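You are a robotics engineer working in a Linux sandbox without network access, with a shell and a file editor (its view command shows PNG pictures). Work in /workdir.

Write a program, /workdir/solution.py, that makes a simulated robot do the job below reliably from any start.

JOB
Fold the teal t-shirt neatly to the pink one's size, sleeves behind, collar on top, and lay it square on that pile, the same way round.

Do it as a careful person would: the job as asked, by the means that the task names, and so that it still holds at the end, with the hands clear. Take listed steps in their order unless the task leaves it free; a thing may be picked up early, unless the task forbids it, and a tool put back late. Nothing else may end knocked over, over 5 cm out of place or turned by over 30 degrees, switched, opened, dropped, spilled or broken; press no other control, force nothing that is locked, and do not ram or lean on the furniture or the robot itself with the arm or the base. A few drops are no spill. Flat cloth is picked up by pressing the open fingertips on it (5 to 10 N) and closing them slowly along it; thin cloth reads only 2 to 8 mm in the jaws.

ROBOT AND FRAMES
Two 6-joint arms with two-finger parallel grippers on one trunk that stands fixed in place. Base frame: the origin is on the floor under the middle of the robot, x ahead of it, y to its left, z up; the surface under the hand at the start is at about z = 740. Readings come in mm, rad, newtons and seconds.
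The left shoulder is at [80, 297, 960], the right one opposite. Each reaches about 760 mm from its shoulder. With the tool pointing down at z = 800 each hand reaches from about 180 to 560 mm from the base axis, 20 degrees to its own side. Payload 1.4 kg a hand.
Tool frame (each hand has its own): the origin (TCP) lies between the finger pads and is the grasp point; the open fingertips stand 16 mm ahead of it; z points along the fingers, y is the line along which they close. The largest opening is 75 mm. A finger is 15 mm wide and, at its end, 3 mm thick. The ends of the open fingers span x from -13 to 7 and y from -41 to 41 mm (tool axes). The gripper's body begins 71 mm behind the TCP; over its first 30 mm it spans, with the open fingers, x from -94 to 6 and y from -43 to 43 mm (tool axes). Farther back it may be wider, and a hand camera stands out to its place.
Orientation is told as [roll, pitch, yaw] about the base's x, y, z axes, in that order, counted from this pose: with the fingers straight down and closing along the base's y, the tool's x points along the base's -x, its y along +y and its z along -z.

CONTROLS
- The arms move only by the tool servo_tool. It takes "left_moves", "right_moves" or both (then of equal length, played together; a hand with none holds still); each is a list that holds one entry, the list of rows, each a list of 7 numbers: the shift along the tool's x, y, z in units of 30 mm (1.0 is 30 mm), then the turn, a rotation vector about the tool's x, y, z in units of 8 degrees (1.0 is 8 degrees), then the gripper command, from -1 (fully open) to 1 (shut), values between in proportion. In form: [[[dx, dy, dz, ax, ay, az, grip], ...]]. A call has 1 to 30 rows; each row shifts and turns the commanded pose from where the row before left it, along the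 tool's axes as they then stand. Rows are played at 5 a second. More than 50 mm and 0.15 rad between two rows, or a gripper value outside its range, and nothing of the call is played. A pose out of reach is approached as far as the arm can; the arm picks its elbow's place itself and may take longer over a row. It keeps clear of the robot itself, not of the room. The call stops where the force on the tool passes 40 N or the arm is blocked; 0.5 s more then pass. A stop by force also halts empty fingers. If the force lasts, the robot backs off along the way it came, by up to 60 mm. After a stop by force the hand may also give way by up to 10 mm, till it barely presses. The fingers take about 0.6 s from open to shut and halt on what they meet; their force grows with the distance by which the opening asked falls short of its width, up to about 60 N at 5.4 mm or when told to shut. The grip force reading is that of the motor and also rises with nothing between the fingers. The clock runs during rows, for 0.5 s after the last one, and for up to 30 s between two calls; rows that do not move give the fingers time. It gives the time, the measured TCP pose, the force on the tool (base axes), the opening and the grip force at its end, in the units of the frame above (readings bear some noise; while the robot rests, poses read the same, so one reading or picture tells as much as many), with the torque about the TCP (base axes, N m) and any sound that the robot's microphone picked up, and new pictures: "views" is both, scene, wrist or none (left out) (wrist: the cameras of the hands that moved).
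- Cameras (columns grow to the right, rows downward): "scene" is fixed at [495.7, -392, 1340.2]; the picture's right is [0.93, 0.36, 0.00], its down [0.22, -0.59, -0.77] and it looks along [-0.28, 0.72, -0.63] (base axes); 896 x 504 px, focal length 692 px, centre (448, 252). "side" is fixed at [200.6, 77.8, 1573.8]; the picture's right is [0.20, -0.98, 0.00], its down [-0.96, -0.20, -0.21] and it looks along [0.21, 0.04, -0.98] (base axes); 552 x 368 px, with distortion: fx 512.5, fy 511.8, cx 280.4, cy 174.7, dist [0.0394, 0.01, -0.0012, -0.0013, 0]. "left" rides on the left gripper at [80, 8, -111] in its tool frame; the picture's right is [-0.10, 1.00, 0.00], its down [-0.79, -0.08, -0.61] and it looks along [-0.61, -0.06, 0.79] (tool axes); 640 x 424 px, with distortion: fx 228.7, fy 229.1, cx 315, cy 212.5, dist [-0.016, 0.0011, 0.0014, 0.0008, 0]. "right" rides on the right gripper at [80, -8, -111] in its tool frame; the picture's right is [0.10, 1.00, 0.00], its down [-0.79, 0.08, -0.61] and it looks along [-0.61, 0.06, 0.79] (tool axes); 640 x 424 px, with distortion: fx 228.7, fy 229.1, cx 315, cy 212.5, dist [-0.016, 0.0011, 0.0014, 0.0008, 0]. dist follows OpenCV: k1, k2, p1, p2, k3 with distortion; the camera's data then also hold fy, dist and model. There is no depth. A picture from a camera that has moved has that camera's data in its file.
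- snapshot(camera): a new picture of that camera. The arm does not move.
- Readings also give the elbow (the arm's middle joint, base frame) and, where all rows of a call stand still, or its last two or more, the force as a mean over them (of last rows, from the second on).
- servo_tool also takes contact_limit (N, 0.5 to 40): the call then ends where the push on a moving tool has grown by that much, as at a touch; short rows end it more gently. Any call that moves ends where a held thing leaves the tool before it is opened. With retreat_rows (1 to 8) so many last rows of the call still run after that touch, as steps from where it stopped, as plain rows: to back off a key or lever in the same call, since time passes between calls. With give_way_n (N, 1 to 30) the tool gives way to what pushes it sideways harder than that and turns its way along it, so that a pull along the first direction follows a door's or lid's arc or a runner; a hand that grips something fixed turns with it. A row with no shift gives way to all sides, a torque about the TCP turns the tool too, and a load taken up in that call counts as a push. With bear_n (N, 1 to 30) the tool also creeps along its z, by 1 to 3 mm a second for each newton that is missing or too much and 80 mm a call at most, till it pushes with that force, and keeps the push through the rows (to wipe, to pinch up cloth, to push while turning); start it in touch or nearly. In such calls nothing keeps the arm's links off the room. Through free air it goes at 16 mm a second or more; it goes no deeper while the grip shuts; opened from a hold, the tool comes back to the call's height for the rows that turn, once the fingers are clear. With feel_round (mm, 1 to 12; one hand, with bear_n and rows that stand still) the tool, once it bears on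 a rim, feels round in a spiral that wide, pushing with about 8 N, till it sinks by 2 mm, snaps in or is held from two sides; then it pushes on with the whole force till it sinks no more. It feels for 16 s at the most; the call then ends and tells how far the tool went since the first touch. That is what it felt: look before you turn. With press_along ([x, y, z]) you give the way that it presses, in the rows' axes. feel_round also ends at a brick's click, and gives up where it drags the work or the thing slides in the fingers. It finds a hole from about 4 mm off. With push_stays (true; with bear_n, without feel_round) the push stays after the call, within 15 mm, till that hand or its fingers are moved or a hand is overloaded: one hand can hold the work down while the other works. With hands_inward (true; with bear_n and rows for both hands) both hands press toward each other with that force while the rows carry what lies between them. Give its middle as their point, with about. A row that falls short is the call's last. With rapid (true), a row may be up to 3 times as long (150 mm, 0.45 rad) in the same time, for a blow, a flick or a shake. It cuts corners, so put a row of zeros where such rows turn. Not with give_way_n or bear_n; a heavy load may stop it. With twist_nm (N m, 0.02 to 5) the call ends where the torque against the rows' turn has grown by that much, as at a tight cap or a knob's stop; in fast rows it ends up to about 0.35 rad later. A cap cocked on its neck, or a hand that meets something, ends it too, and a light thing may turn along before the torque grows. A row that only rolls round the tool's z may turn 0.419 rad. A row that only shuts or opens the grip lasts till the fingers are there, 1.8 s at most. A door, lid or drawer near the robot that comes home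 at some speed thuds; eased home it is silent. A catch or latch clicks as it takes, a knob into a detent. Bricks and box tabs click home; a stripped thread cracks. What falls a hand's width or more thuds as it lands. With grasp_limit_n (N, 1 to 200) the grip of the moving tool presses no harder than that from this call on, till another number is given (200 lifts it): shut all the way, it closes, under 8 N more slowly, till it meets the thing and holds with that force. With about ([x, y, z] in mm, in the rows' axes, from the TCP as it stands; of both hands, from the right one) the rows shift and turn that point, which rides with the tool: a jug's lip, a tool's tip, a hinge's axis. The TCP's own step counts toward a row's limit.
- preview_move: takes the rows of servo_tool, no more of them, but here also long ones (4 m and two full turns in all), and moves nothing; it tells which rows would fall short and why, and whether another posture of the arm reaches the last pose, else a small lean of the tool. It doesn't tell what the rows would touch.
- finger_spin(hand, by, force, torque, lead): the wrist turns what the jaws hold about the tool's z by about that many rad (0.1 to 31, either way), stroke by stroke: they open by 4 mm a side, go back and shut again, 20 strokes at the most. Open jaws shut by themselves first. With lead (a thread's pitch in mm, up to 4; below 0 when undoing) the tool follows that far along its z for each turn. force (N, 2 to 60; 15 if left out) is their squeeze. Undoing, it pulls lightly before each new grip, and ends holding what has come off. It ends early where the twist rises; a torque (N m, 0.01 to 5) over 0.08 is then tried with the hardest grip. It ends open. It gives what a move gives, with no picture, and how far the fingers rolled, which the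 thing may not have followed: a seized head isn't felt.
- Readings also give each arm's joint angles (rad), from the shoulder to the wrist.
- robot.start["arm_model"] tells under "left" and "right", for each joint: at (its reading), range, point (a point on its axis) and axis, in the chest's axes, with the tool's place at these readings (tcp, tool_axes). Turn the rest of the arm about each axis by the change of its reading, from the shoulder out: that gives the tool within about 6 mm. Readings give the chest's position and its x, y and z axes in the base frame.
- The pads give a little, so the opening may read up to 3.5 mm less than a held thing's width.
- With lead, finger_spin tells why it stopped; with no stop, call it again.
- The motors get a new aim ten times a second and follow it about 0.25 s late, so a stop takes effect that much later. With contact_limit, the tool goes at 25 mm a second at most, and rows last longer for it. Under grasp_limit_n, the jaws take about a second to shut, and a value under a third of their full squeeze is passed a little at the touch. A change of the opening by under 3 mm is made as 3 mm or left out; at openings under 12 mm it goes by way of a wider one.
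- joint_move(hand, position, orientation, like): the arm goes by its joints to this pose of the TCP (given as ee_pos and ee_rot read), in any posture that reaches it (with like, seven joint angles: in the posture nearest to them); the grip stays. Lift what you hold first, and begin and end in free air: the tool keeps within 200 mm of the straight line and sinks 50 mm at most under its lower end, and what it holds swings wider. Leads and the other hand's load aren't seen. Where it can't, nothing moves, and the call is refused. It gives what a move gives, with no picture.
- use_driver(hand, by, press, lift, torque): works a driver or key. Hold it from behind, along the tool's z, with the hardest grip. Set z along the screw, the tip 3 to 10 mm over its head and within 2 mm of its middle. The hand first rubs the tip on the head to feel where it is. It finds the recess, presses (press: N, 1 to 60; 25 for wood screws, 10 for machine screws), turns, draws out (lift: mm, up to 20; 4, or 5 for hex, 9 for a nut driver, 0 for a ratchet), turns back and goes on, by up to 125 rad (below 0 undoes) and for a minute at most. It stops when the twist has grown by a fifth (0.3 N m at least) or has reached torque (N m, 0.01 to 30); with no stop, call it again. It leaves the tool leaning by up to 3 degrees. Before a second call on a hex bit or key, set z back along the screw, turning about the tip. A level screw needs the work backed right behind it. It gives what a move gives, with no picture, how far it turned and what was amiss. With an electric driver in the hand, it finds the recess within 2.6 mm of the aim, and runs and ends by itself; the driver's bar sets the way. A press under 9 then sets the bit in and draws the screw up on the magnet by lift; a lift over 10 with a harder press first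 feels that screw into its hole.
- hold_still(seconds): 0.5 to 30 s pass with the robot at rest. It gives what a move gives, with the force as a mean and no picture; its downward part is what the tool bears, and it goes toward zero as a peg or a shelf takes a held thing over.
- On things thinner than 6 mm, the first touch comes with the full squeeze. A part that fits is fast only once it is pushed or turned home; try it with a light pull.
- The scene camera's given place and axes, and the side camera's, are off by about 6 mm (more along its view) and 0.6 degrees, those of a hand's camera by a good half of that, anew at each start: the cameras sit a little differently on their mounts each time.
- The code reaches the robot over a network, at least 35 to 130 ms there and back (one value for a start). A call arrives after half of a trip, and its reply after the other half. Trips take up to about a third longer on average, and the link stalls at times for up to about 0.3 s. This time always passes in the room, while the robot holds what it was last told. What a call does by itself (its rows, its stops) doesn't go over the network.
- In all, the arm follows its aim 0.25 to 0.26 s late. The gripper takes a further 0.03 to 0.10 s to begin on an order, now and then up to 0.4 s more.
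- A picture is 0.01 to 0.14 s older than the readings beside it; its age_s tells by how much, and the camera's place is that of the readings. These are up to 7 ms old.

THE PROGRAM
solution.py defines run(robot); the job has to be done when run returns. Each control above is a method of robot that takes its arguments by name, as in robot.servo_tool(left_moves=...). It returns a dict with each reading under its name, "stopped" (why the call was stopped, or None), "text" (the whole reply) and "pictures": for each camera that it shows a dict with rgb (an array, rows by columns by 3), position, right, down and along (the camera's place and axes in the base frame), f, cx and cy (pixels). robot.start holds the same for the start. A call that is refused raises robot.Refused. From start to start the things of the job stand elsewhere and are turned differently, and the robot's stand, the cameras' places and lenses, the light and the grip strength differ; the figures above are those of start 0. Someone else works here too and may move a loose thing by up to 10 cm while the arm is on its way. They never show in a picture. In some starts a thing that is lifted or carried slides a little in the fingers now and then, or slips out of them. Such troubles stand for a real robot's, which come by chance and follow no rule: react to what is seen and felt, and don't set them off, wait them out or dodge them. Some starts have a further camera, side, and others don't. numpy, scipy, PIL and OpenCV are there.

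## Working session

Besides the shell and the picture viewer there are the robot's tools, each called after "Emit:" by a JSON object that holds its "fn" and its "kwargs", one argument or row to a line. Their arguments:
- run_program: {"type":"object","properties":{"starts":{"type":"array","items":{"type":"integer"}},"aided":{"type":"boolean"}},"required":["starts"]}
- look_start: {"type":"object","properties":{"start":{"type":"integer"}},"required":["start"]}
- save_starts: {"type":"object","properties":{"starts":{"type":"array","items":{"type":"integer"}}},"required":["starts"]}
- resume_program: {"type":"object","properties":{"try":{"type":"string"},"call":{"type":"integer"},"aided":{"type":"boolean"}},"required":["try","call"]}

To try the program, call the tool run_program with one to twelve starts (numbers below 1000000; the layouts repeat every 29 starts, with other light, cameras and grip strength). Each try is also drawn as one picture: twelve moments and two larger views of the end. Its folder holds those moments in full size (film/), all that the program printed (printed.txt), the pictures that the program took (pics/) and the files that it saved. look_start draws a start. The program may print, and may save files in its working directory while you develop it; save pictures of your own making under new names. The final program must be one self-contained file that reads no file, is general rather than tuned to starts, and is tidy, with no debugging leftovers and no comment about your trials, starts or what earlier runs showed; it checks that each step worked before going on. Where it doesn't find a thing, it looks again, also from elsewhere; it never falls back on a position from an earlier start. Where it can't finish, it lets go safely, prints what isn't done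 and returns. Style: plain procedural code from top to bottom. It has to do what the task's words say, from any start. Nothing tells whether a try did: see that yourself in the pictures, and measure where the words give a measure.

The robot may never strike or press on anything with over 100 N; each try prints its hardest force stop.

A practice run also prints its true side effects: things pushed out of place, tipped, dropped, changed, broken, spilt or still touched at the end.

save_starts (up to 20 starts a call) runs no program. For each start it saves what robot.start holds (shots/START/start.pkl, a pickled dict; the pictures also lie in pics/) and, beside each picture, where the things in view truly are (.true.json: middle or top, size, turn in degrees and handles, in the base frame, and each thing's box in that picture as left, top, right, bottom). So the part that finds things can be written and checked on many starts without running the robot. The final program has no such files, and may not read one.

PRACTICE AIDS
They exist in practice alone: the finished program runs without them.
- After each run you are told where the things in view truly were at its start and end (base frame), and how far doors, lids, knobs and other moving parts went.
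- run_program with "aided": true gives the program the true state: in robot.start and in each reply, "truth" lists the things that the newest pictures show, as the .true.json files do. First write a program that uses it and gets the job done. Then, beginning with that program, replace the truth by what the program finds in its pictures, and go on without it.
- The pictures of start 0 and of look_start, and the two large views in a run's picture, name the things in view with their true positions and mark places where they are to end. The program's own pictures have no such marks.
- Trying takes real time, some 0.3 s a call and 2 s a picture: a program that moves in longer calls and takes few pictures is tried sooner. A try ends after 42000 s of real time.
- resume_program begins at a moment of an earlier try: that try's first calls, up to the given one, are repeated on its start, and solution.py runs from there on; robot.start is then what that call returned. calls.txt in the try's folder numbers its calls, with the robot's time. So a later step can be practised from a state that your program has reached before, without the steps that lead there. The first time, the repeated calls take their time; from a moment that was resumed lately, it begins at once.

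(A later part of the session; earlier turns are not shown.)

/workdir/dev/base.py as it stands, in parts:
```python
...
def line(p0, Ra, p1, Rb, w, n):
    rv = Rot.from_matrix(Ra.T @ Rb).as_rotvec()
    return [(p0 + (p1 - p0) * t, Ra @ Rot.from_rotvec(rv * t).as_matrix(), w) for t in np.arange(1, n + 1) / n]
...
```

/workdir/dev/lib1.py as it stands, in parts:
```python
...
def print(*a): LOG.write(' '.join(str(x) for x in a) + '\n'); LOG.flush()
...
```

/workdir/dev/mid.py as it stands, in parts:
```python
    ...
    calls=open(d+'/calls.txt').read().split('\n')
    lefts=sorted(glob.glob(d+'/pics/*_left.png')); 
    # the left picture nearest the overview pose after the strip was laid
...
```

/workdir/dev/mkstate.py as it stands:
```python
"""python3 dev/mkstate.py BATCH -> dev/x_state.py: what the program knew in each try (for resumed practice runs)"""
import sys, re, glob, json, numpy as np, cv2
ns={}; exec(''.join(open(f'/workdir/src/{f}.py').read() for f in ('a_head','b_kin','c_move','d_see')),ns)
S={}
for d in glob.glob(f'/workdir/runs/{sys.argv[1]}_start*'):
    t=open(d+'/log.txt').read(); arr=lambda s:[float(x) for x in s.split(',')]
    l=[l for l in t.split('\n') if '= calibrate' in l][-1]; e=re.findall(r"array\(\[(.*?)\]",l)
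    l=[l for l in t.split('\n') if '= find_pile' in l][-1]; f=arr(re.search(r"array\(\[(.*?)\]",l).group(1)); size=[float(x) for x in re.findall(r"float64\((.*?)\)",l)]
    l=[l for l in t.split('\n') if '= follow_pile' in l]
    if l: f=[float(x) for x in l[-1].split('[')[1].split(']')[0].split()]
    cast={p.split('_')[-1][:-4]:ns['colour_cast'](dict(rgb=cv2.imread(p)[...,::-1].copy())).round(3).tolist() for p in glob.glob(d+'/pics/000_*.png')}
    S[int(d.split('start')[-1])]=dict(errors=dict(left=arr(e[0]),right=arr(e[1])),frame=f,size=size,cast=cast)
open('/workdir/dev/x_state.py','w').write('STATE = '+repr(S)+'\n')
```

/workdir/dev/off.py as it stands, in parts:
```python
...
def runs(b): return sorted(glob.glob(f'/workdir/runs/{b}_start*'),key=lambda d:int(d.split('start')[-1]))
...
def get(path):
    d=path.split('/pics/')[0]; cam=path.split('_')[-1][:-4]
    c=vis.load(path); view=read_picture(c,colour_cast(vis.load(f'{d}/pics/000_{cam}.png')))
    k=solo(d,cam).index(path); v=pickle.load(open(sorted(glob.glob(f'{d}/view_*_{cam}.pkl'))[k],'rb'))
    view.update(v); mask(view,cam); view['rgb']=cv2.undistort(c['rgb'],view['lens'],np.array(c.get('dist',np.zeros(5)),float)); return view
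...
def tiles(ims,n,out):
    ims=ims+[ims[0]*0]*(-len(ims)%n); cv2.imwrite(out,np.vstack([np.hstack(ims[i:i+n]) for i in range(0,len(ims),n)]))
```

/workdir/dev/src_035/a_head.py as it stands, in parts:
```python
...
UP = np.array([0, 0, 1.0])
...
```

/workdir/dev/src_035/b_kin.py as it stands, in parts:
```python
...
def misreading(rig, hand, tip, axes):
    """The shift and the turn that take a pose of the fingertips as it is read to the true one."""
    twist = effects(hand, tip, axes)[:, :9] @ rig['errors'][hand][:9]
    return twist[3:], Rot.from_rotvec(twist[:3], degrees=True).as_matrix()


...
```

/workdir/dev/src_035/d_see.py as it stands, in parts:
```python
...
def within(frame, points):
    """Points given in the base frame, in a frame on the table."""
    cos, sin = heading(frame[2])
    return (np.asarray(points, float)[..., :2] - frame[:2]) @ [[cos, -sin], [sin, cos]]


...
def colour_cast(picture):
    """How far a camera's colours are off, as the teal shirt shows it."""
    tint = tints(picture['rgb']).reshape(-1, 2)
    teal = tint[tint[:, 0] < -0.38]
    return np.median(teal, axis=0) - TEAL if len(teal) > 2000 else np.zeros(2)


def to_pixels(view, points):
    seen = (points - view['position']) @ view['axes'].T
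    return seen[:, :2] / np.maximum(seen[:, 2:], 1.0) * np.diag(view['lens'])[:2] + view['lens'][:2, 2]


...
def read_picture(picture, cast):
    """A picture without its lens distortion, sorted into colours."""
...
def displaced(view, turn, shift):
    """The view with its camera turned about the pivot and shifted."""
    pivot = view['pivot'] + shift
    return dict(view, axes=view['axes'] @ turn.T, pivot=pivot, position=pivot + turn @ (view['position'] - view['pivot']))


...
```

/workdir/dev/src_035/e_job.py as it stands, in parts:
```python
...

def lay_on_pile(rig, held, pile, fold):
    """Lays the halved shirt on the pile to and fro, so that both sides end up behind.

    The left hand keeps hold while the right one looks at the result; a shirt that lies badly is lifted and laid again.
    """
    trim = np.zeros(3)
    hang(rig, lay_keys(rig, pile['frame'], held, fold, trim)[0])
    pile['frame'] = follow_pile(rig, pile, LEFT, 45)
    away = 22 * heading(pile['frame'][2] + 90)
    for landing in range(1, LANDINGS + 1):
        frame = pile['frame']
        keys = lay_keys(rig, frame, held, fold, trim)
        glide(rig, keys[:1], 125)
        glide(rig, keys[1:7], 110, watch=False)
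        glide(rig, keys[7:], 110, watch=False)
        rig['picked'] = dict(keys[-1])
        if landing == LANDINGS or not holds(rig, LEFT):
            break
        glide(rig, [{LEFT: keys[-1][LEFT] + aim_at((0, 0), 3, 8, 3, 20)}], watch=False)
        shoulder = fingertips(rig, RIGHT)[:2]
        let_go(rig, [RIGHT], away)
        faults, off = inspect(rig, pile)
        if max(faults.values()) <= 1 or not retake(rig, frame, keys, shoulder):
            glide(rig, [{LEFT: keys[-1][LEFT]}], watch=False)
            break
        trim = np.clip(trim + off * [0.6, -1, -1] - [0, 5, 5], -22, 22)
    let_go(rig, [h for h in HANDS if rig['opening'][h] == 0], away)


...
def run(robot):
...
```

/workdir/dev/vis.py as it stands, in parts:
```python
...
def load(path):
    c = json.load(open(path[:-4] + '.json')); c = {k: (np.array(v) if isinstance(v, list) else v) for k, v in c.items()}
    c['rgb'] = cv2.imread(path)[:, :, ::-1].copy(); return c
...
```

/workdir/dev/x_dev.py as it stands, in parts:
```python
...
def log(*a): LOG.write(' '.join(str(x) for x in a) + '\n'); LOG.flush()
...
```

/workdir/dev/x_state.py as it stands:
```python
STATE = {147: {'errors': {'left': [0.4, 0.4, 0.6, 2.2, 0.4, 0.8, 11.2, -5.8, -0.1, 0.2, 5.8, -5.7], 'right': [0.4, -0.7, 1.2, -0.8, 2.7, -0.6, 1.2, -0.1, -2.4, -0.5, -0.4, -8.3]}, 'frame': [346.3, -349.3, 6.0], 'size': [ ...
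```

View /tmp/a.png

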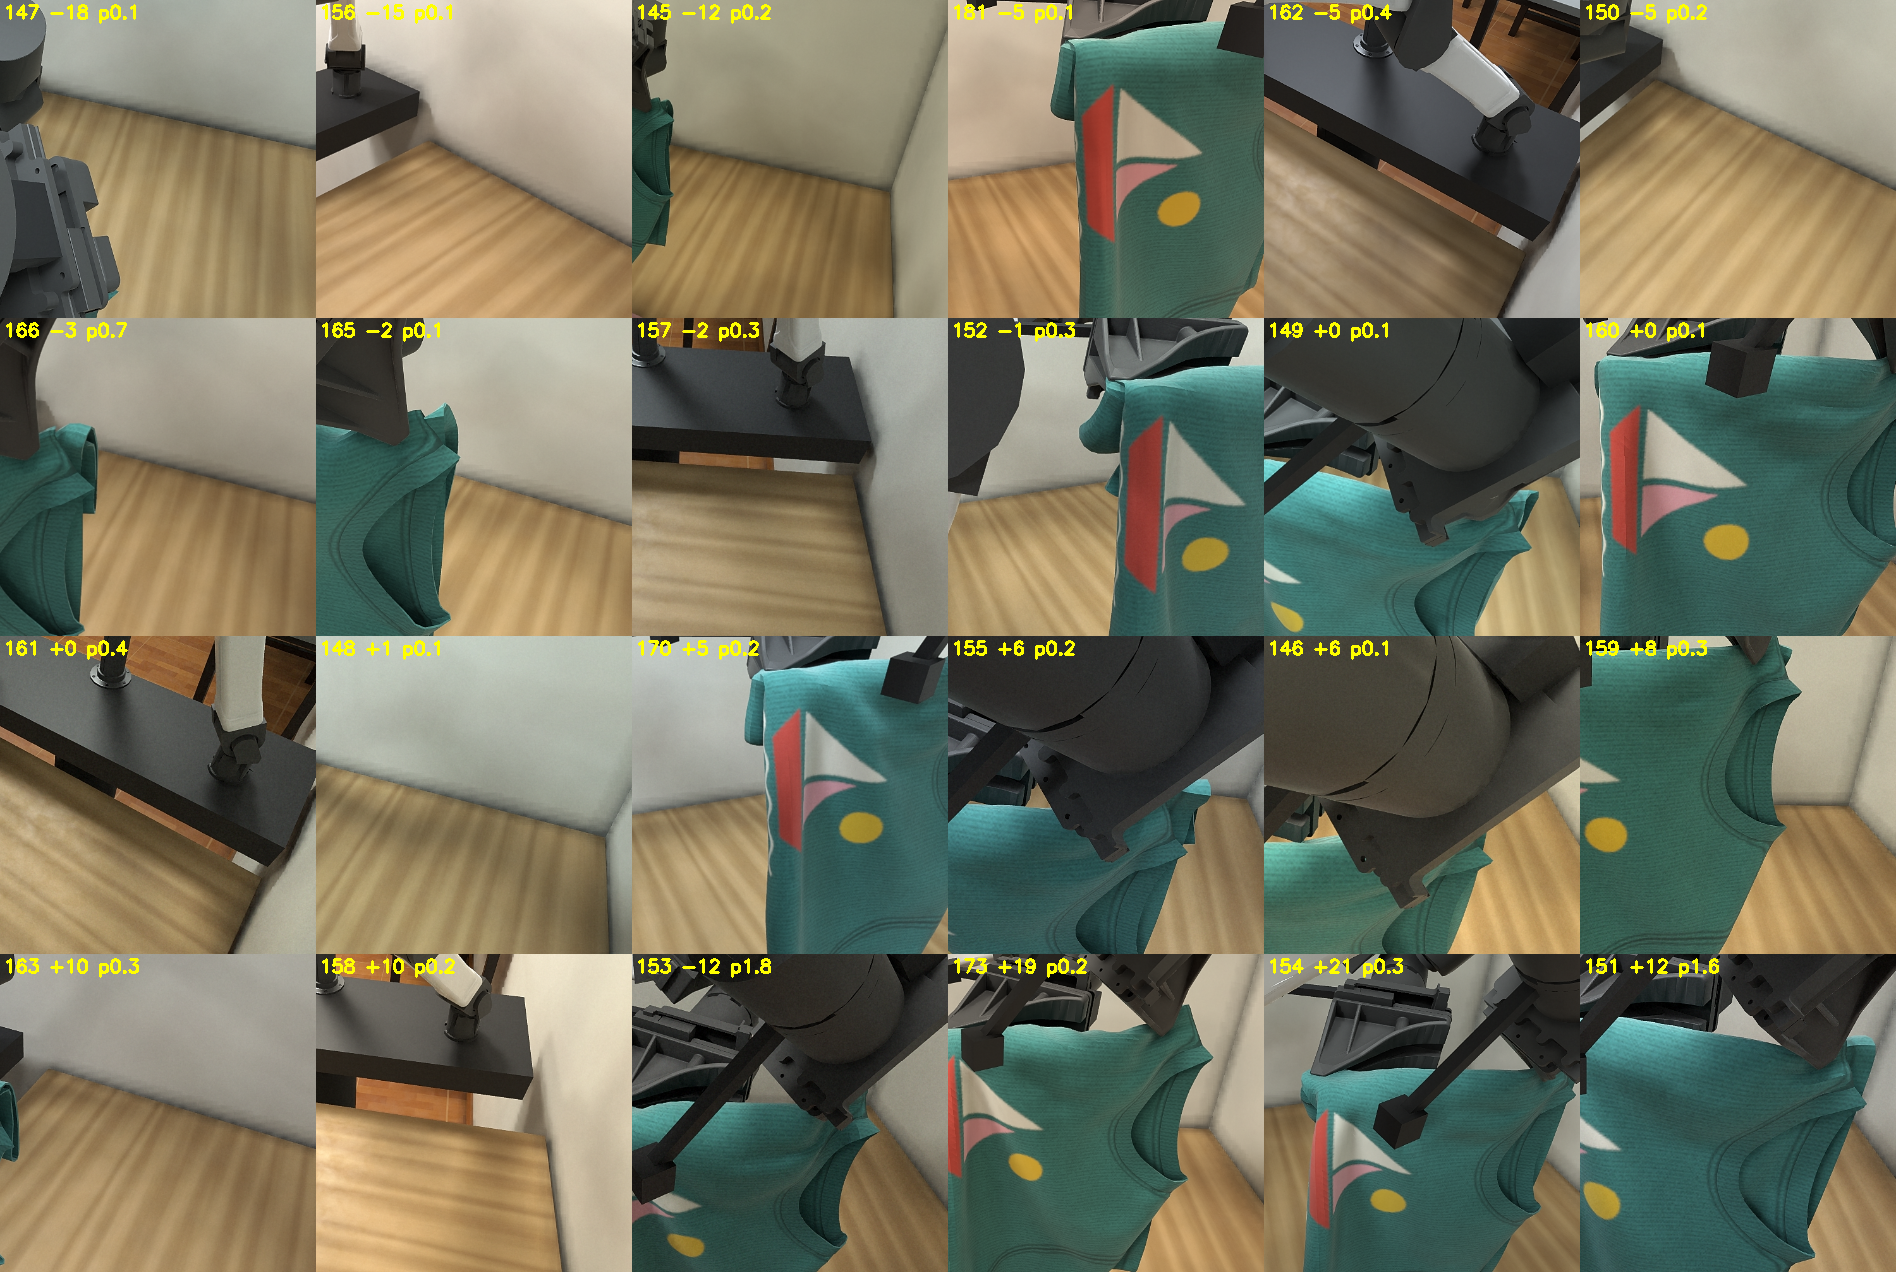

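View /tmp/b.png

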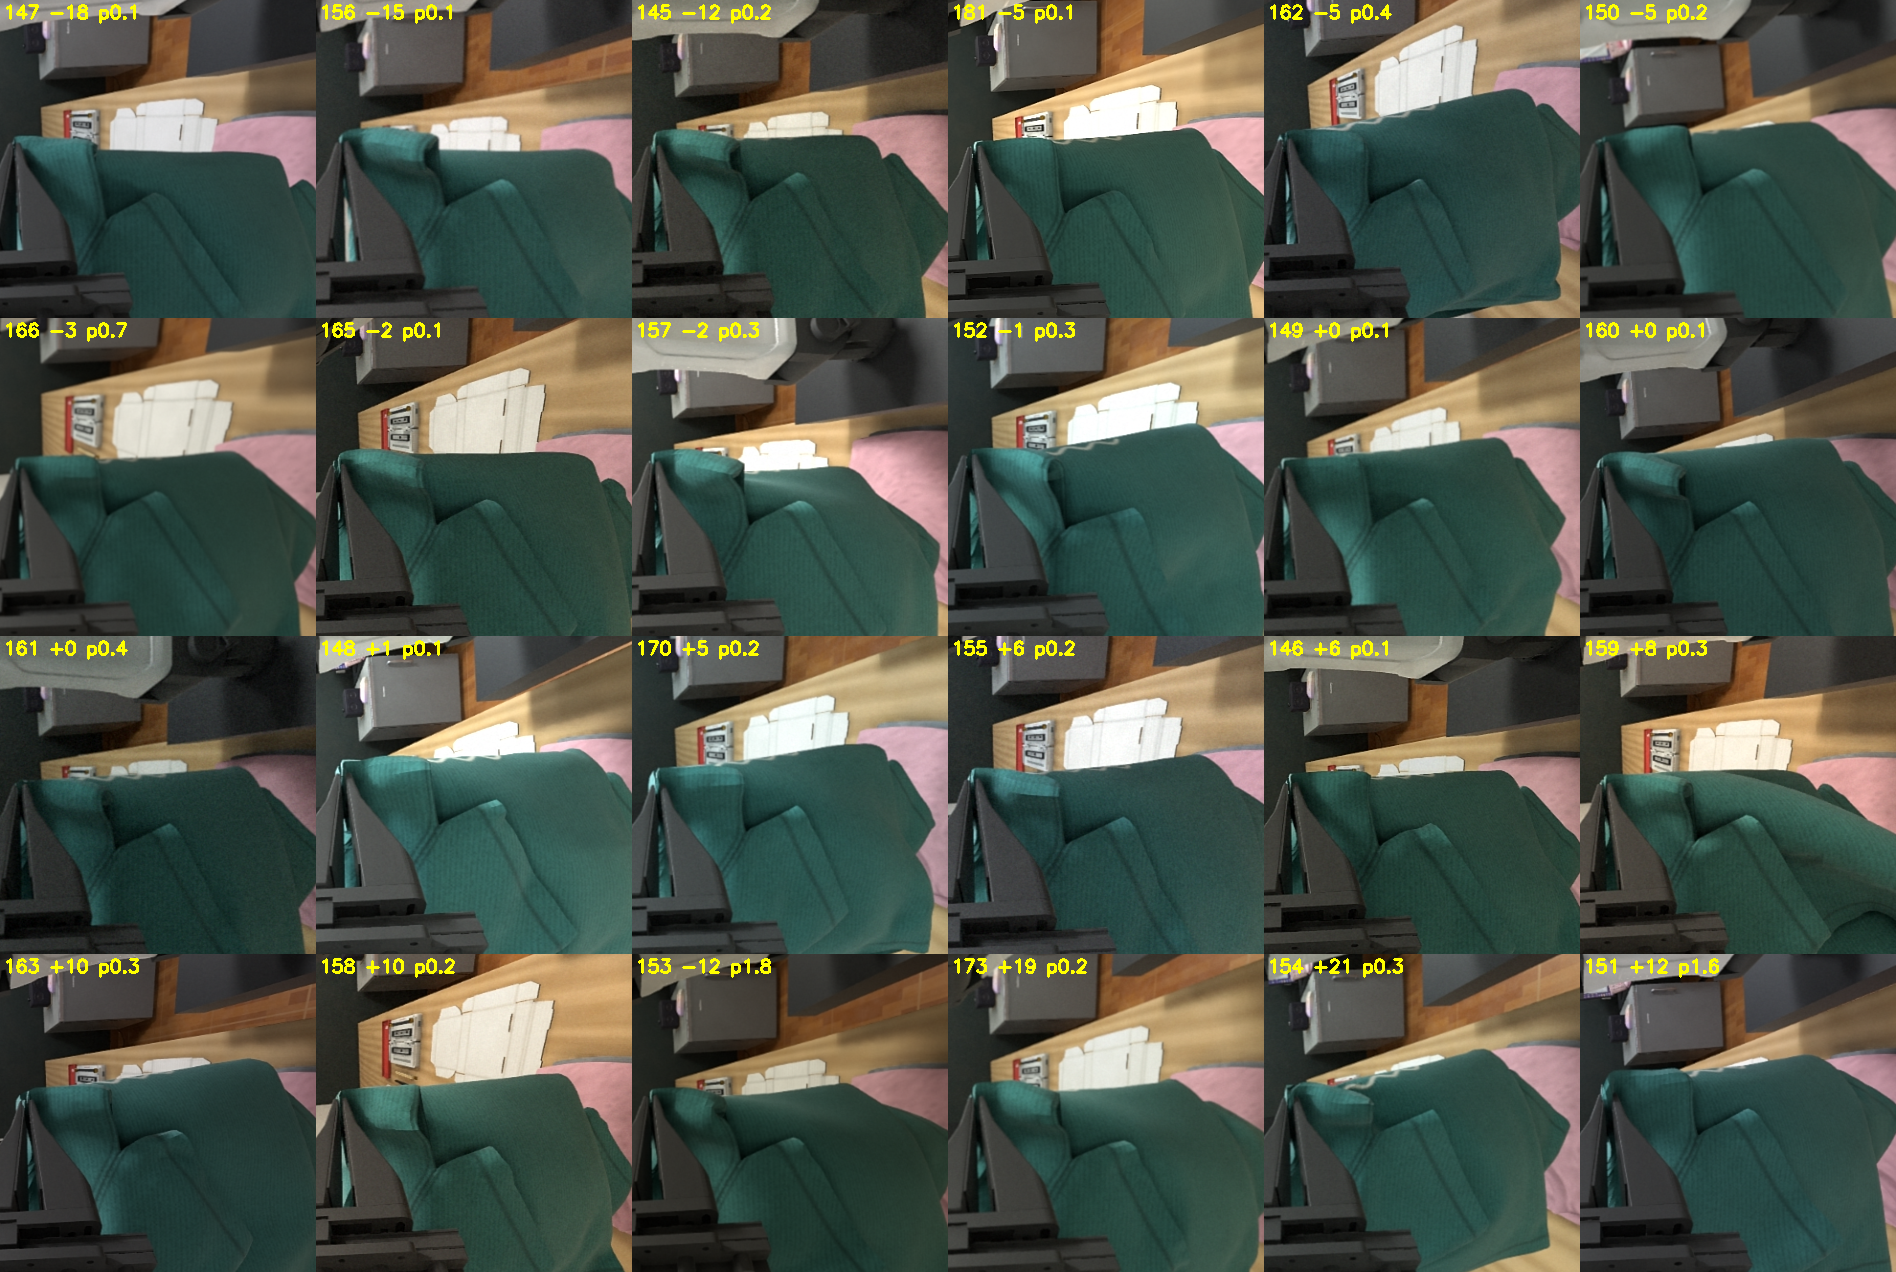

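```bash
cd /workdir; cat > /tmp/tilt.py <<'E'
import sys; sys.path.insert(0,'/workdir/dev')
from off import *
import subprocess
C=np.array([[-0.10,1,0],[-0.79,-0.08,-0.61],[-0.61,-0.06,0.79]]); U,_,V=np.linalg.svd(C); C=U@V
def calibrated(d,p,err):
    c=vis.load(p); view=read_picture(c,colour_cast(vis.load(f'{d}/pics/000_left.png')))
    axes=view['axes'].T@C; U,_,V=np.linalg.svd(axes); axes=U@V; tip=view['position']-axes@[80,8,-127]
    rig=dict(errors={'left':np.array(err)}); shift,turn=misreading(rig,'left',tip,axes); view['pivot']=tip
    view=displaced(dict(view,position=view['position']+axes@rig['errors']['left'][9:]),turn,shift)
    view['rgb']=cv2.undistort(c['rgb'],view['lens'],np.array(c.get('dist',np.zeros(5)),float)); return view
def plane(view,pic,a,b,box=(-70,130,-10,340)):
    u=(b-a)*[1,1,0]; u/=np.linalg.norm(u); g=np.moveaxis(np.mgrid[box[2]:box[3],box[0]:box[1]],0,-1)
    pts=a+g[...,1:]*u-g[...,:1]*UP; px=to_pixels(view,pts.reshape(-1,3)).reshape(g.shape).astype(np.float32)
    return cv2.remap(pic.astype(np.float32),px,None,cv2.INTER_LINEAR)
R=[]
for b in sys.argv[1:]:
  subprocess.run(['python3','/workdir/dev/mkstate.py',b]); exec(open('/workdir/dev/x_state.py').read())
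  for d in runs(b):
    s=int(d.split('start')[-1]); t=open(d+'/log.txt').read(); m=re.search(r'inspect i1 \[(.*?)\] \[(.*?)\]',t)
    if not m: continue
    sh=[float(x) for x in m[1].split(',')]; off=np.array(m[2].split(),float); fur=float(re.search(r'= furrow (\S+)',t)[1])
    pics=sorted(glob.glob(d+'/pics/*_left.png')); n=lambda p:p.split('/')[-1][:3]
    trip=[p for p in pics if n(p)!='000' and len(glob.glob(d+'/pics/'+n(p)+'_*.png'))>=3]
    tips=lambda st:[np.array(re.findall(r'\d+ %s\s+t=\S+ %s \[(.*?)\]'%(st,h),t)[0].split(),float) for h in 'lr']
    out=[];ims=[]
    for p,(a,bb) in (([p for p in pics if n(p)<n(trip[0])][-1],tips('lay_on_pile/hang')),(trip[0],tips('lay_on_pile'))):
        view=calibrated(d,p,STATE[s]['errors']['left']); a=view['pivot']
        top=plane(view,view['teal'],a,bb)>0.5; edge=top.argmax(1)-70
        out.append([np.median(edge[10+z-10:10+z+10]) for z in (30,100,150,200,240)]); ims.append(plane(view,view['rgb'],a,bb).astype(np.uint8)[...,::-1].copy())
    f=np.array(STATE[s]['frame']); a,bb=tips('lay_on_pile')
    R.append(dict(b=b,s=s,off=off,fur=fur,e=np.array(out),ims=ims,uL=within(f,a)[0],dz=a[2]-bb[2],lay=s%29,head=f[2],x=f[0]))
pickle.dump(R,open('/tmp/tilt.pkl','wb'))
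R.sort(key=lambda r:r['e'][1,3]); ims=[]
for r in R:
    print(r['b'],r['s'],'lay %2d head %3.0f'%(r['lay'],r['head']),r['e'][0],r['e'][1],'uL %.0f dz %.0f'%(r['uL'],r['dz']),'off',r['off'],'PLEAT' if r['fur']>0.21 else '')
    im=r['ims'][1]; cv2.line(im,(70,0),(70,350),(0,255,255),1); cv2.putText(im,'%d %+d %s'%(r['s'],r['off'][0],'P'*(r['fur']>0.21)),(3,18),0,0.6,(0,255,255),2); ims.append(im[:,:160])
tiles(ims,12,'/tmp/a.png')
E
python3 /tmp/tilt.py 032 033 034 035
```

```text
033 123 lay  7 head   2 [ -7.   3.  33. -70.  55.] [ -7.    8.5  15.  -70.   63. ] uL -103 dz 6 off [ 1.8  0.8 -0. ] 
035 163 lay 18 head   7 [ -7. -11. -15. -13.  28.] [ -9.  -11.  -15.   -3.   50.5] uL -108 dz 8 off [10.3  2.2  7.2] 
035 162 lay 17 head -10 [ -8.  -15.  -20.   -6.5  37. ] [ -6.  -10.5 -16.   -2.  -70. ] uL -101 dz 7 off [-5.5  1.2  0.4] 
032 114 lay 27 head   3 [ -5.  -9. -12.  -1.  83.] [ -6.  -11.  -14.    0.    1.5] uL -101 dz 11 off [ -2.8 -20.2 -10.9] 
033 133 lay 17 head -10 [ -6. -13. -21.  -4. -70.] [ -4.  -9. -15.   0.  36.] uL -98 dz 6 off [ 4.8 -7.9 -6.5] 
033 142 lay 26 head  15 [-10.  -11.  -23.   -1.   23.5] [ -8.   -6.  -16.    7.5  37.5] uL -97 dz 3 off [-1.4  1.6  1.1] 
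033 129 lay 13 head   7 [-9.  -7.   1.  21.5  6. ] [-9.  -4.   5.   8.5 62. ] uL -105 dz -1 off [ 30.  -12.3  -1.1] PLEAT
035 151 lay  6 head  -8 [-13.   -7.   -3.5   8.5  23. ] [-15.   -7.    0.5  12.5  34.5] uL -102 dz 12 off [12.6 -7.3 -1.4] PLEAT
034 170 lay 25 head  -6 [-13. -14. -15.  -2.  20.] [-13.  -12.   -9.   13.   63.5] uL -105 dz 2 off [  5.6 -13.2  -7.4] 
032 99 lay 12 head   3 [-12.   -5.   -6.    3.5  47. ] [-12.   -1.   -2.   15.   48.5] uL -103 dz 7 off [-3.9 -1.1  3.4] 
034 152 lay  7 head   4 [ -4.   -4.  -11.5  52.5  27.5] [-3.5 -1.  -5.  15.5 46. ] uL -102 dz 7 off [-1.8 -9.6 -5.2] 
035 160 lay 15 head  -6 [-8.  -7.  -9.  34.5 31.5] [-9.  -5.  -5.  16.5 49. ] uL -105 dz 10 off [-0.6 -8.2 -2.8] 
034 148 lay  3 head  -9 [-10.   -5.   -3.   11.5  48. ] [-11.   -1.    1.   19.   42.5] uL -102 dz 0 off [1.9 8.9 6.1] 
032 113 lay 26 head  15 [ -5.   -1.5 -11.5   3.5  27.5] [-3.   6.   1.  20.  54.5] uL -96 dz 2 off [-20.9  -3.   -0.6] 
034 149 lay  4 head  -5 [ -6.  -10.  -14.   -0.5  26. ] [-5.  -3.  -1.  20.5 83.5] uL -106 dz 0 off [-0.7 -4.7 -0.4] 
033 117 lay  1 head   1 [-8.   2.  21.5 54.5 16. ] [-7.  5.  1. 21. 27.] uL -101 dz 3 off [ 9.7 -4.9 -2.9] PLEAT
035 150 lay  5 head  -8 [-9. -6.  2. 14. 41.] [-12.   -4.    0.   21.5 -70. ] uL -107 dz 9 off [-5.3 -2.7 -0.1] 
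034 161 lay 16 head   2 [-5.  -4.  -5.   9.  31.5] [-4.   0.   1.  22.5 56.5] uL -105 dz 4 off [ 0.7 -2.   6. ] 
033 138 lay 22 head  10 [-10.   -8.  -12.   50.5  24.5] [ -7.5  -3.5  -6.5  23.5 107. ] uL -98 dz 6 off [-5.2  0.1 -6.7] PLEAT
034 145 lay  0 head   2 [-12.   -4.   -5.   18.   32.5] [-11.5   0.    2.   24.5  71. ] uL -106 dz 7 off [-12.   -7.8  -2.5] 
032 92 lay  5 head  -8 [ -4.   -3.  -10.    6.5 -70. ] [-5.   2.  -2.  25.  52.5] uL -102 dz 4 off [-8.1  8.6  7.4] 
034 166 lay 21 head  13 [-10.  -6.  -6.  26. 110.] [-9.  -1.   0.  27.  53.5] uL -101 dz 6 off [-3.1 -2.5  4.6] 
035 153 lay  8 head   1 [ -2.    1.   -4.5  15.5 -70. ] [-4.  13.   8.  27.  -6.5] uL -104 dz 4 off [-12.5  -9.4  -4.6] PLEAT
034 146 lay  1 head   2 [-7.   1.   2.  11.5 35.5] [-7.   3.   8.  27.5 62.5] uL -104 dz 6 off [  6.7 -11.4  -0.7] 
032 107 lay 20 head   6 [-6.5 -1.   0.5 17.  50.5] [-5.5  7.  11.  28.  69.5] uL -101 dz 4 off [-15.9 -25.6 -19.7] 
035 181 lay  7 head   3 [-4.  -3.  -9.  13.  36.5] [-4.   6.   7.  28.  59.5] uL -104 dz 3 off [ -5.8 -10.3  -1. ] 
034 158 lay 13 head   7 [ -7.  -11.5 -15.   15.   38. ] [-6.  -2.  -1.  28.5 64.5] uL -110 dz 1 off [10.7 -2.4  2. ] 
034 165 lay 20 head   5 [-9.  -4.5 -1.  49.  23.5] [-8.   4.   8.  28.5 53.5] uL -104 dz 2 off [-2.6 -1.4  0.3] 
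034 173 lay 28 head   1 [-10.   -2.5  17.   16.  -70. ] [-8.  11.   5.  28.5 65.5] uL -104 dz 2 off [19.6  9.3  7.7] 
033 118 lay  2 head   6 [-9.  -4.5  6.  54.  40. ] [ -8.  -1.   2.  29. -70.] uL -97 dz 11 off [ 16.3 -20.1  -2.5] 
033 128 lay 12 head   1 [-17. -13. -16.  34.  35.] [-16.   -6.   -8.   29.5  42. ] uL -101 dz 6 off [ 6.3 -0.6 -1.2] 
032 106 lay 19 head  -8 [ -8.  -11.   -7.    5.   31.5] [-7.  -6.  -1.5 30.  71.5] uL -103 dz 5 off [ 9.7  9.6 12.5] 
035 159 lay 14 head  11 [-5.  -9.   1.  10.5 40. ] [-4.   3.  17.  30.5 58. ] uL -108 dz 3 off [8.1 8.3 8.4] 
032 88 lay  1 head   3 [-11.   -1.   12.   31.   49.5] [-8.   0.   9.  32.5 50.5] uL -102 dz 7 off [ 15.3  -5.7 -12.1] 
035 154 lay  9 head -11 [ -7.  -16.   -6.    3.5  25. ] [ -5.  -10.   -7.   36.5  42. ] uL -100 dz 4 off [21.9 -1.1 -3.4] 
035 147 lay  2 head   6 [-3.  5.  8. 57. 32.] [-3.  13.  21.  41.5 49. ] uL -105 dz 3 off [-18.9 -20.3  -9.6] 
032 109 lay 22 head  12 [-8. -4. -6. 66. 26.] [-8.   1.  -2.  55.5 49. ] uL -101 dz 1 off [ 14.5 -14.3  -3.8] 
032 100 lay 13 head   8 [ -5.5 -12.  -16.   11.   72. ] [-2.  -3.   0.  59.  93.5] uL -106 dz 3 off [ -3.9 -21.7  -7.6] 
034 155 lay 10 head  10 [-4.  -2.5 -8.  42.  58.5] [-4.5  1.  -2.  61.  59.5] uL -100 dz 5 off [  6.  -15.8  -2.8] 
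033 136 lay 20 head   5 [ -8.   -6.  -11.5  31.   25. ] [-6.5 -1.  -4.  61.5 43.5] uL -99 dz 4 off [-5.2 -1.4  3.6] 
033 141 lay 25 head  -6 [-10.   -8.   -9.   40.5  76.5] [-7.  -4.   1.  64.  89.5] uL -101 dz -1 off [ 17.6 -19.2  -3.3] PLEAT
033 119 lay  3 head  -9 [-12.    2.   14.5  36.5 -70. ] [-13.    0.   20.   68.5  40. ] uL -118 dz 6 off [  5.7 -10.6  -1.4] PLEAT
033 143 lay 27 head   3 [ -4.5  -6.  -11.   72.  -70. ] [ -5.  -4. -10.  73.  -9.] uL -104 dz 4 off [ -0.5 -14.9 -14. ] 
032 101 lay 14 head  11 [-13.   -3.   12.5  45.  -70. ] [-11.5   4.   21.   75.  -70. ] uL -99 dz 1 off [ -4.  -13.4  -0.8] PLEAT
035 156 lay 11 head   4 [ -9.   7.  11.  47. -70.] [-8.  13.  20.  77.5 70.5] uL -104 dz 3 off [-15.3 -11.8  -4.8] 
035 157 lay 12 head   1 [-10.    5.   15.   65.   69.5] [ -9.5  22.   43.   77.5 -70. ] uL -104 dz 3 off [-2.1  2.2  7.7] 
032 96 lay  9 head -11 [-5.  -6.  -6.   8.5 40. ] [-4.  -0.5  5.  84.5 67. ] uL -102 dz 8 off [ -9.  -14.3  -5.2] 
```

View /tmp/a.png

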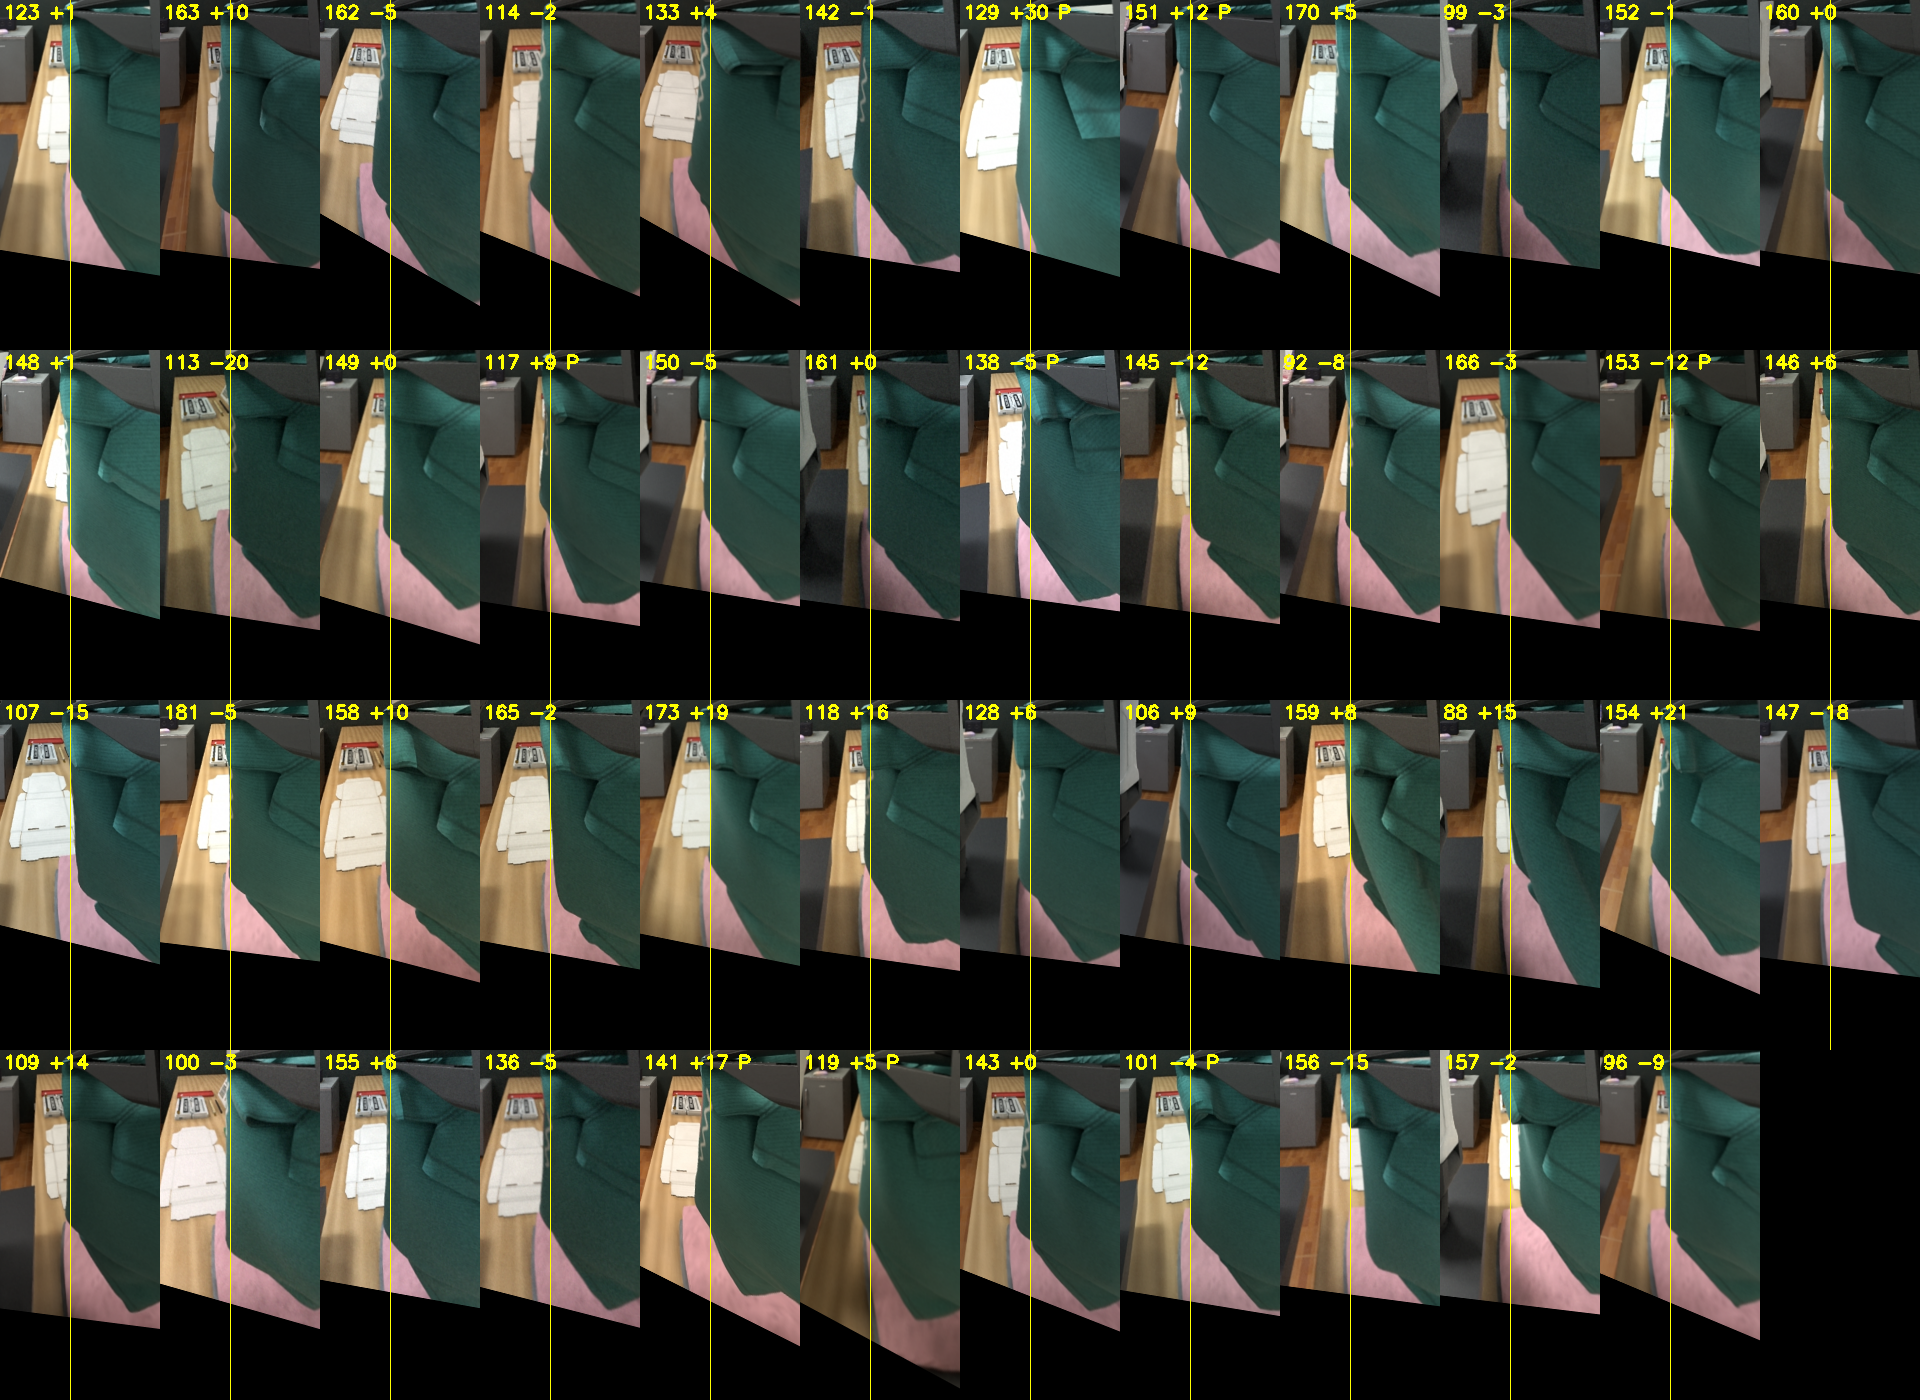

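```bash
cd /workdir; cat > /tmp/hs2.py <<'E'
import sys; sys.path.insert(0,'/workdir/dev')
from off import *
ims=[]
for s in (101,117,119,129,138,141,151,153,154,173,163,157,149,160,161,156):
    d=glob.glob(f'/workdir/runs/03[2-5]_start{s}')[0]
    pics=sorted(glob.glob(d+'/pics/*_left.png')); n=lambda p:p.split('/')[-1][:3]
    trip=[p for p in pics if n(p)!='000' and len(glob.glob(d+'/pics/'+n(p)+'_*.png'))>=3]
    im=cv2.imread(trip[1])[20:420,250:640]; im=(255*(im/255.)**0.7).astype(np.uint8); im=cv2.resize(im,(470,480))
    cv2.putText(im,'%s'%s,(3,18),0,0.6,(0,255,255),2); ims.append(im)
tiles(ims,4,'/tmp/a.png')
E
python3 /tmp/hs2.py; ls dev/x_*; cat dev/x_exp.py | head -60; cat dev/x_multi.py | head -60; cat dev/mkm.sh dev/mkf.sh
```

```text
dev/x_cal.py
dev/x_dev.py
dev/x_exp.py
dev/x_fix.py
dev/x_lib.py
dev/x_multi.py
dev/x_state.py
def experiment(rig, f):
    stroke(rig, f, [(-15, -135, 10), (-50, -122, 8), (-90, -112, 8), (-125, -108, 10)], 20, 8)
    top(rig, f, 'a')
    stroke(rig, f, [(-55, -88, 34), (-85, -88, 30), (-125, -90, 28)], 30, 30)
    top(rig, f, 'b')
    pat(rig, f, [(-98, -85)], 30, 30)
    top(rig, f, 'c')

# ---- repeated lays (dev only)
def across2(rig, aim):
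    for tilt in sorted(range(-18, 61, 2), key=abs):
        tip, axes = as_read(rig, LEFT, aim + aim_at((0, 0), 0, 0, tilt))
        if aim[4] + tilt <= 10 and room(LEFT, tip, axes[None])[0] > 0.035 and np.linalg.norm((tip + axes @ CAMERA - MOUNT[RIGHT])[:2]) > 118:
            return aim + aim_at((0, 0), 0, 0, tilt)
def keys_for(rig, frame, held, fold, az=None, du=0, span=0, up=0, turn=0, roll=82, ryaw=25, S=96, low_drag=0, rroll=-15):
    def key(v, height, turns, k=0, m=0):
        f = moved(frame, k * du, v, k * turn)
        return {h: aim_at(place(f, (held[h] + AHEAD - SIDE[h] * m * span / 2, 0)), PILE_TOP + height - SIDE[h] * m * up / 2, turns[h][0] + (k * turn if h == RIGHT else 0), *turns[h][1:]) for h in HANDS}
    high = {LEFT: (-8, 0, roll) if az is None else (frame[2], az, roll), RIGHT: (frame[2] + ryaw, 52, rroll)}
    far = {LEFT: (frame[2], -12 if az is None else az, 90), RIGHT: (frame[2] + 18, 56, -4)}
    over = {LEFT: (frame[2] - 8, 0, 80), RIGHT: (frame[2] + 25, 38, -18)}
    back = {LEFT: (frame[2] - 8, 0, 62), RIGHT: (frame[2] + 25, 22, -20)}
    low = {LEFT: (frame[2] - 8, -9, 38), RIGHT: (frame[2] + 25, 12, -10)}
    for swing in range(S, 20, -2):
        slant = np.sqrt(CHORD ** 2 - (swing - 20) ** 2)
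        first = [key(135, 400, high, 1, 1), key(135, 370, high, 1, 1), key(97, 313, high, 1, 1), key(60, slant + 15, high, 0.3, 1), key(10, slant, high, 0, 1)]
        if low_drag: first = [key(200, 400, high, 1, 1), key(200, 370, high, 1, 1), key(165, 290, high, 1, 1), key(120, 225, high, 0.3, 1), key(30, 225, high, 0, 1)]
        middle = first + [key(-swing, slant, far, 0, 0.5), key(-swing, 208, far), key(-0.36 * swing, 180, over), key(20, 125, back)]
        middle = [{**aims, LEFT: across2(rig, aims[LEFT])} for aims in middle]
        if all(aims[LEFT] is not None for aims in middle):
            log('    swing', swing, [round(k[LEFT][3] + k[LEFT][4] - frame[2]) for k in middle])
            return middle + [key(62, 72, back), key(fold - 28, 35, low), key(fold - 14, 18, low)], high, back
    raise Trouble('the pile is out of reach')
WAYS = dict(N=dict(), Z=dict(az=-30), Y=dict(az=-30, span=-8), U=dict(du=-35), V=dict(az=-30, du=-35), T=dict(span=7), M=dict(az=-30, up=12), H=dict(az=-20, turn=18),
            W=dict(az=-30, low_drag=1), R=dict(az=-30, ryaw=40, rroll=0), P=dict(az=8), X=dict(az=-30, roll=100))
ORDER = 'NZNUNYTVPMHWRX'
def lay_on_pile(rig, held, pile, fold):
    frame = pile['frame']
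    start, end = dict(rig['aim']), keys_for(rig, frame, held, fold, **WAYS[ORDER[0]])[0][0]
    def between(way, turned, z):
        return {h: np.r_[start[h][:2] + way * (end[h] - start[h])[:2], z, start[h][3:] + turned * (end[h] - start[h])[3:]] for h in HANDS}
    glide(rig, [between(0.05, 0.3, TABLE + 170), between(0.2, 0.8, TABLE + 350), between(0.45, 0.8, PILE_TOP + 400)], 125)
    for i, name in enumerate(ORDER):
        log('  LAY', name); tag = '%x%s_' % (i, name)
        try:
            keys, high, back = keys_for(rig, frame, held, fold, **WAYS[name])
            glide(rig, keys[:1], 160)
            if not os.environ.get('DRY'): shoot(rig, tag + 'hang', (LEFT, 'scene'))
            glide(rig, keys[1:7], SPEED, watch=False)
            if not os.environ.get('DRY'): shoot(rig, tag + 'swing', (LEFT,))
            glide(rig, keys[7:], SPEED, watch=False)
            if not os.environ.get('DRY'): shoot(rig, tag + 'end', (LEFT, 'scene', 'side'))
        except Trouble as trouble:
            log('   !! TROUBLE', trouble)
        if i < len(ORDER) - 1:
            neutral = {LEFT: (-8, 0, 82), RIGHT: (frame[2] + 25, 52, -15)}
            glide(rig, [{h: aim_at(place(frame, (held[h] + AHEAD, v)), PILE_TOP + z, *t[h]) for h in HANDS} for v, z, t in ((75, 90, back), (40, 230, neutral), (90, 400, neutral))], 200, watch=False)
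    let_go(rig, HANDS, 22 * heading(frame[2] + 90))
SHOW = (); FURROW = 9
cd /workdir; cat src/a_head.py src/b_kin.py src/c_move.py src/d_see.py src/e_job.py dev/x_dev.py dev/x_multi.py dev/var.py > solution.py
cd /workdir; cat src/a_head.py src/b_kin.py src/c_move.py src/d_see.py src/e_job.py dev/x_dev.py dev/var.py dev/x_state.py dev/x_fix.py dev/x_exp.py > solution.py
```

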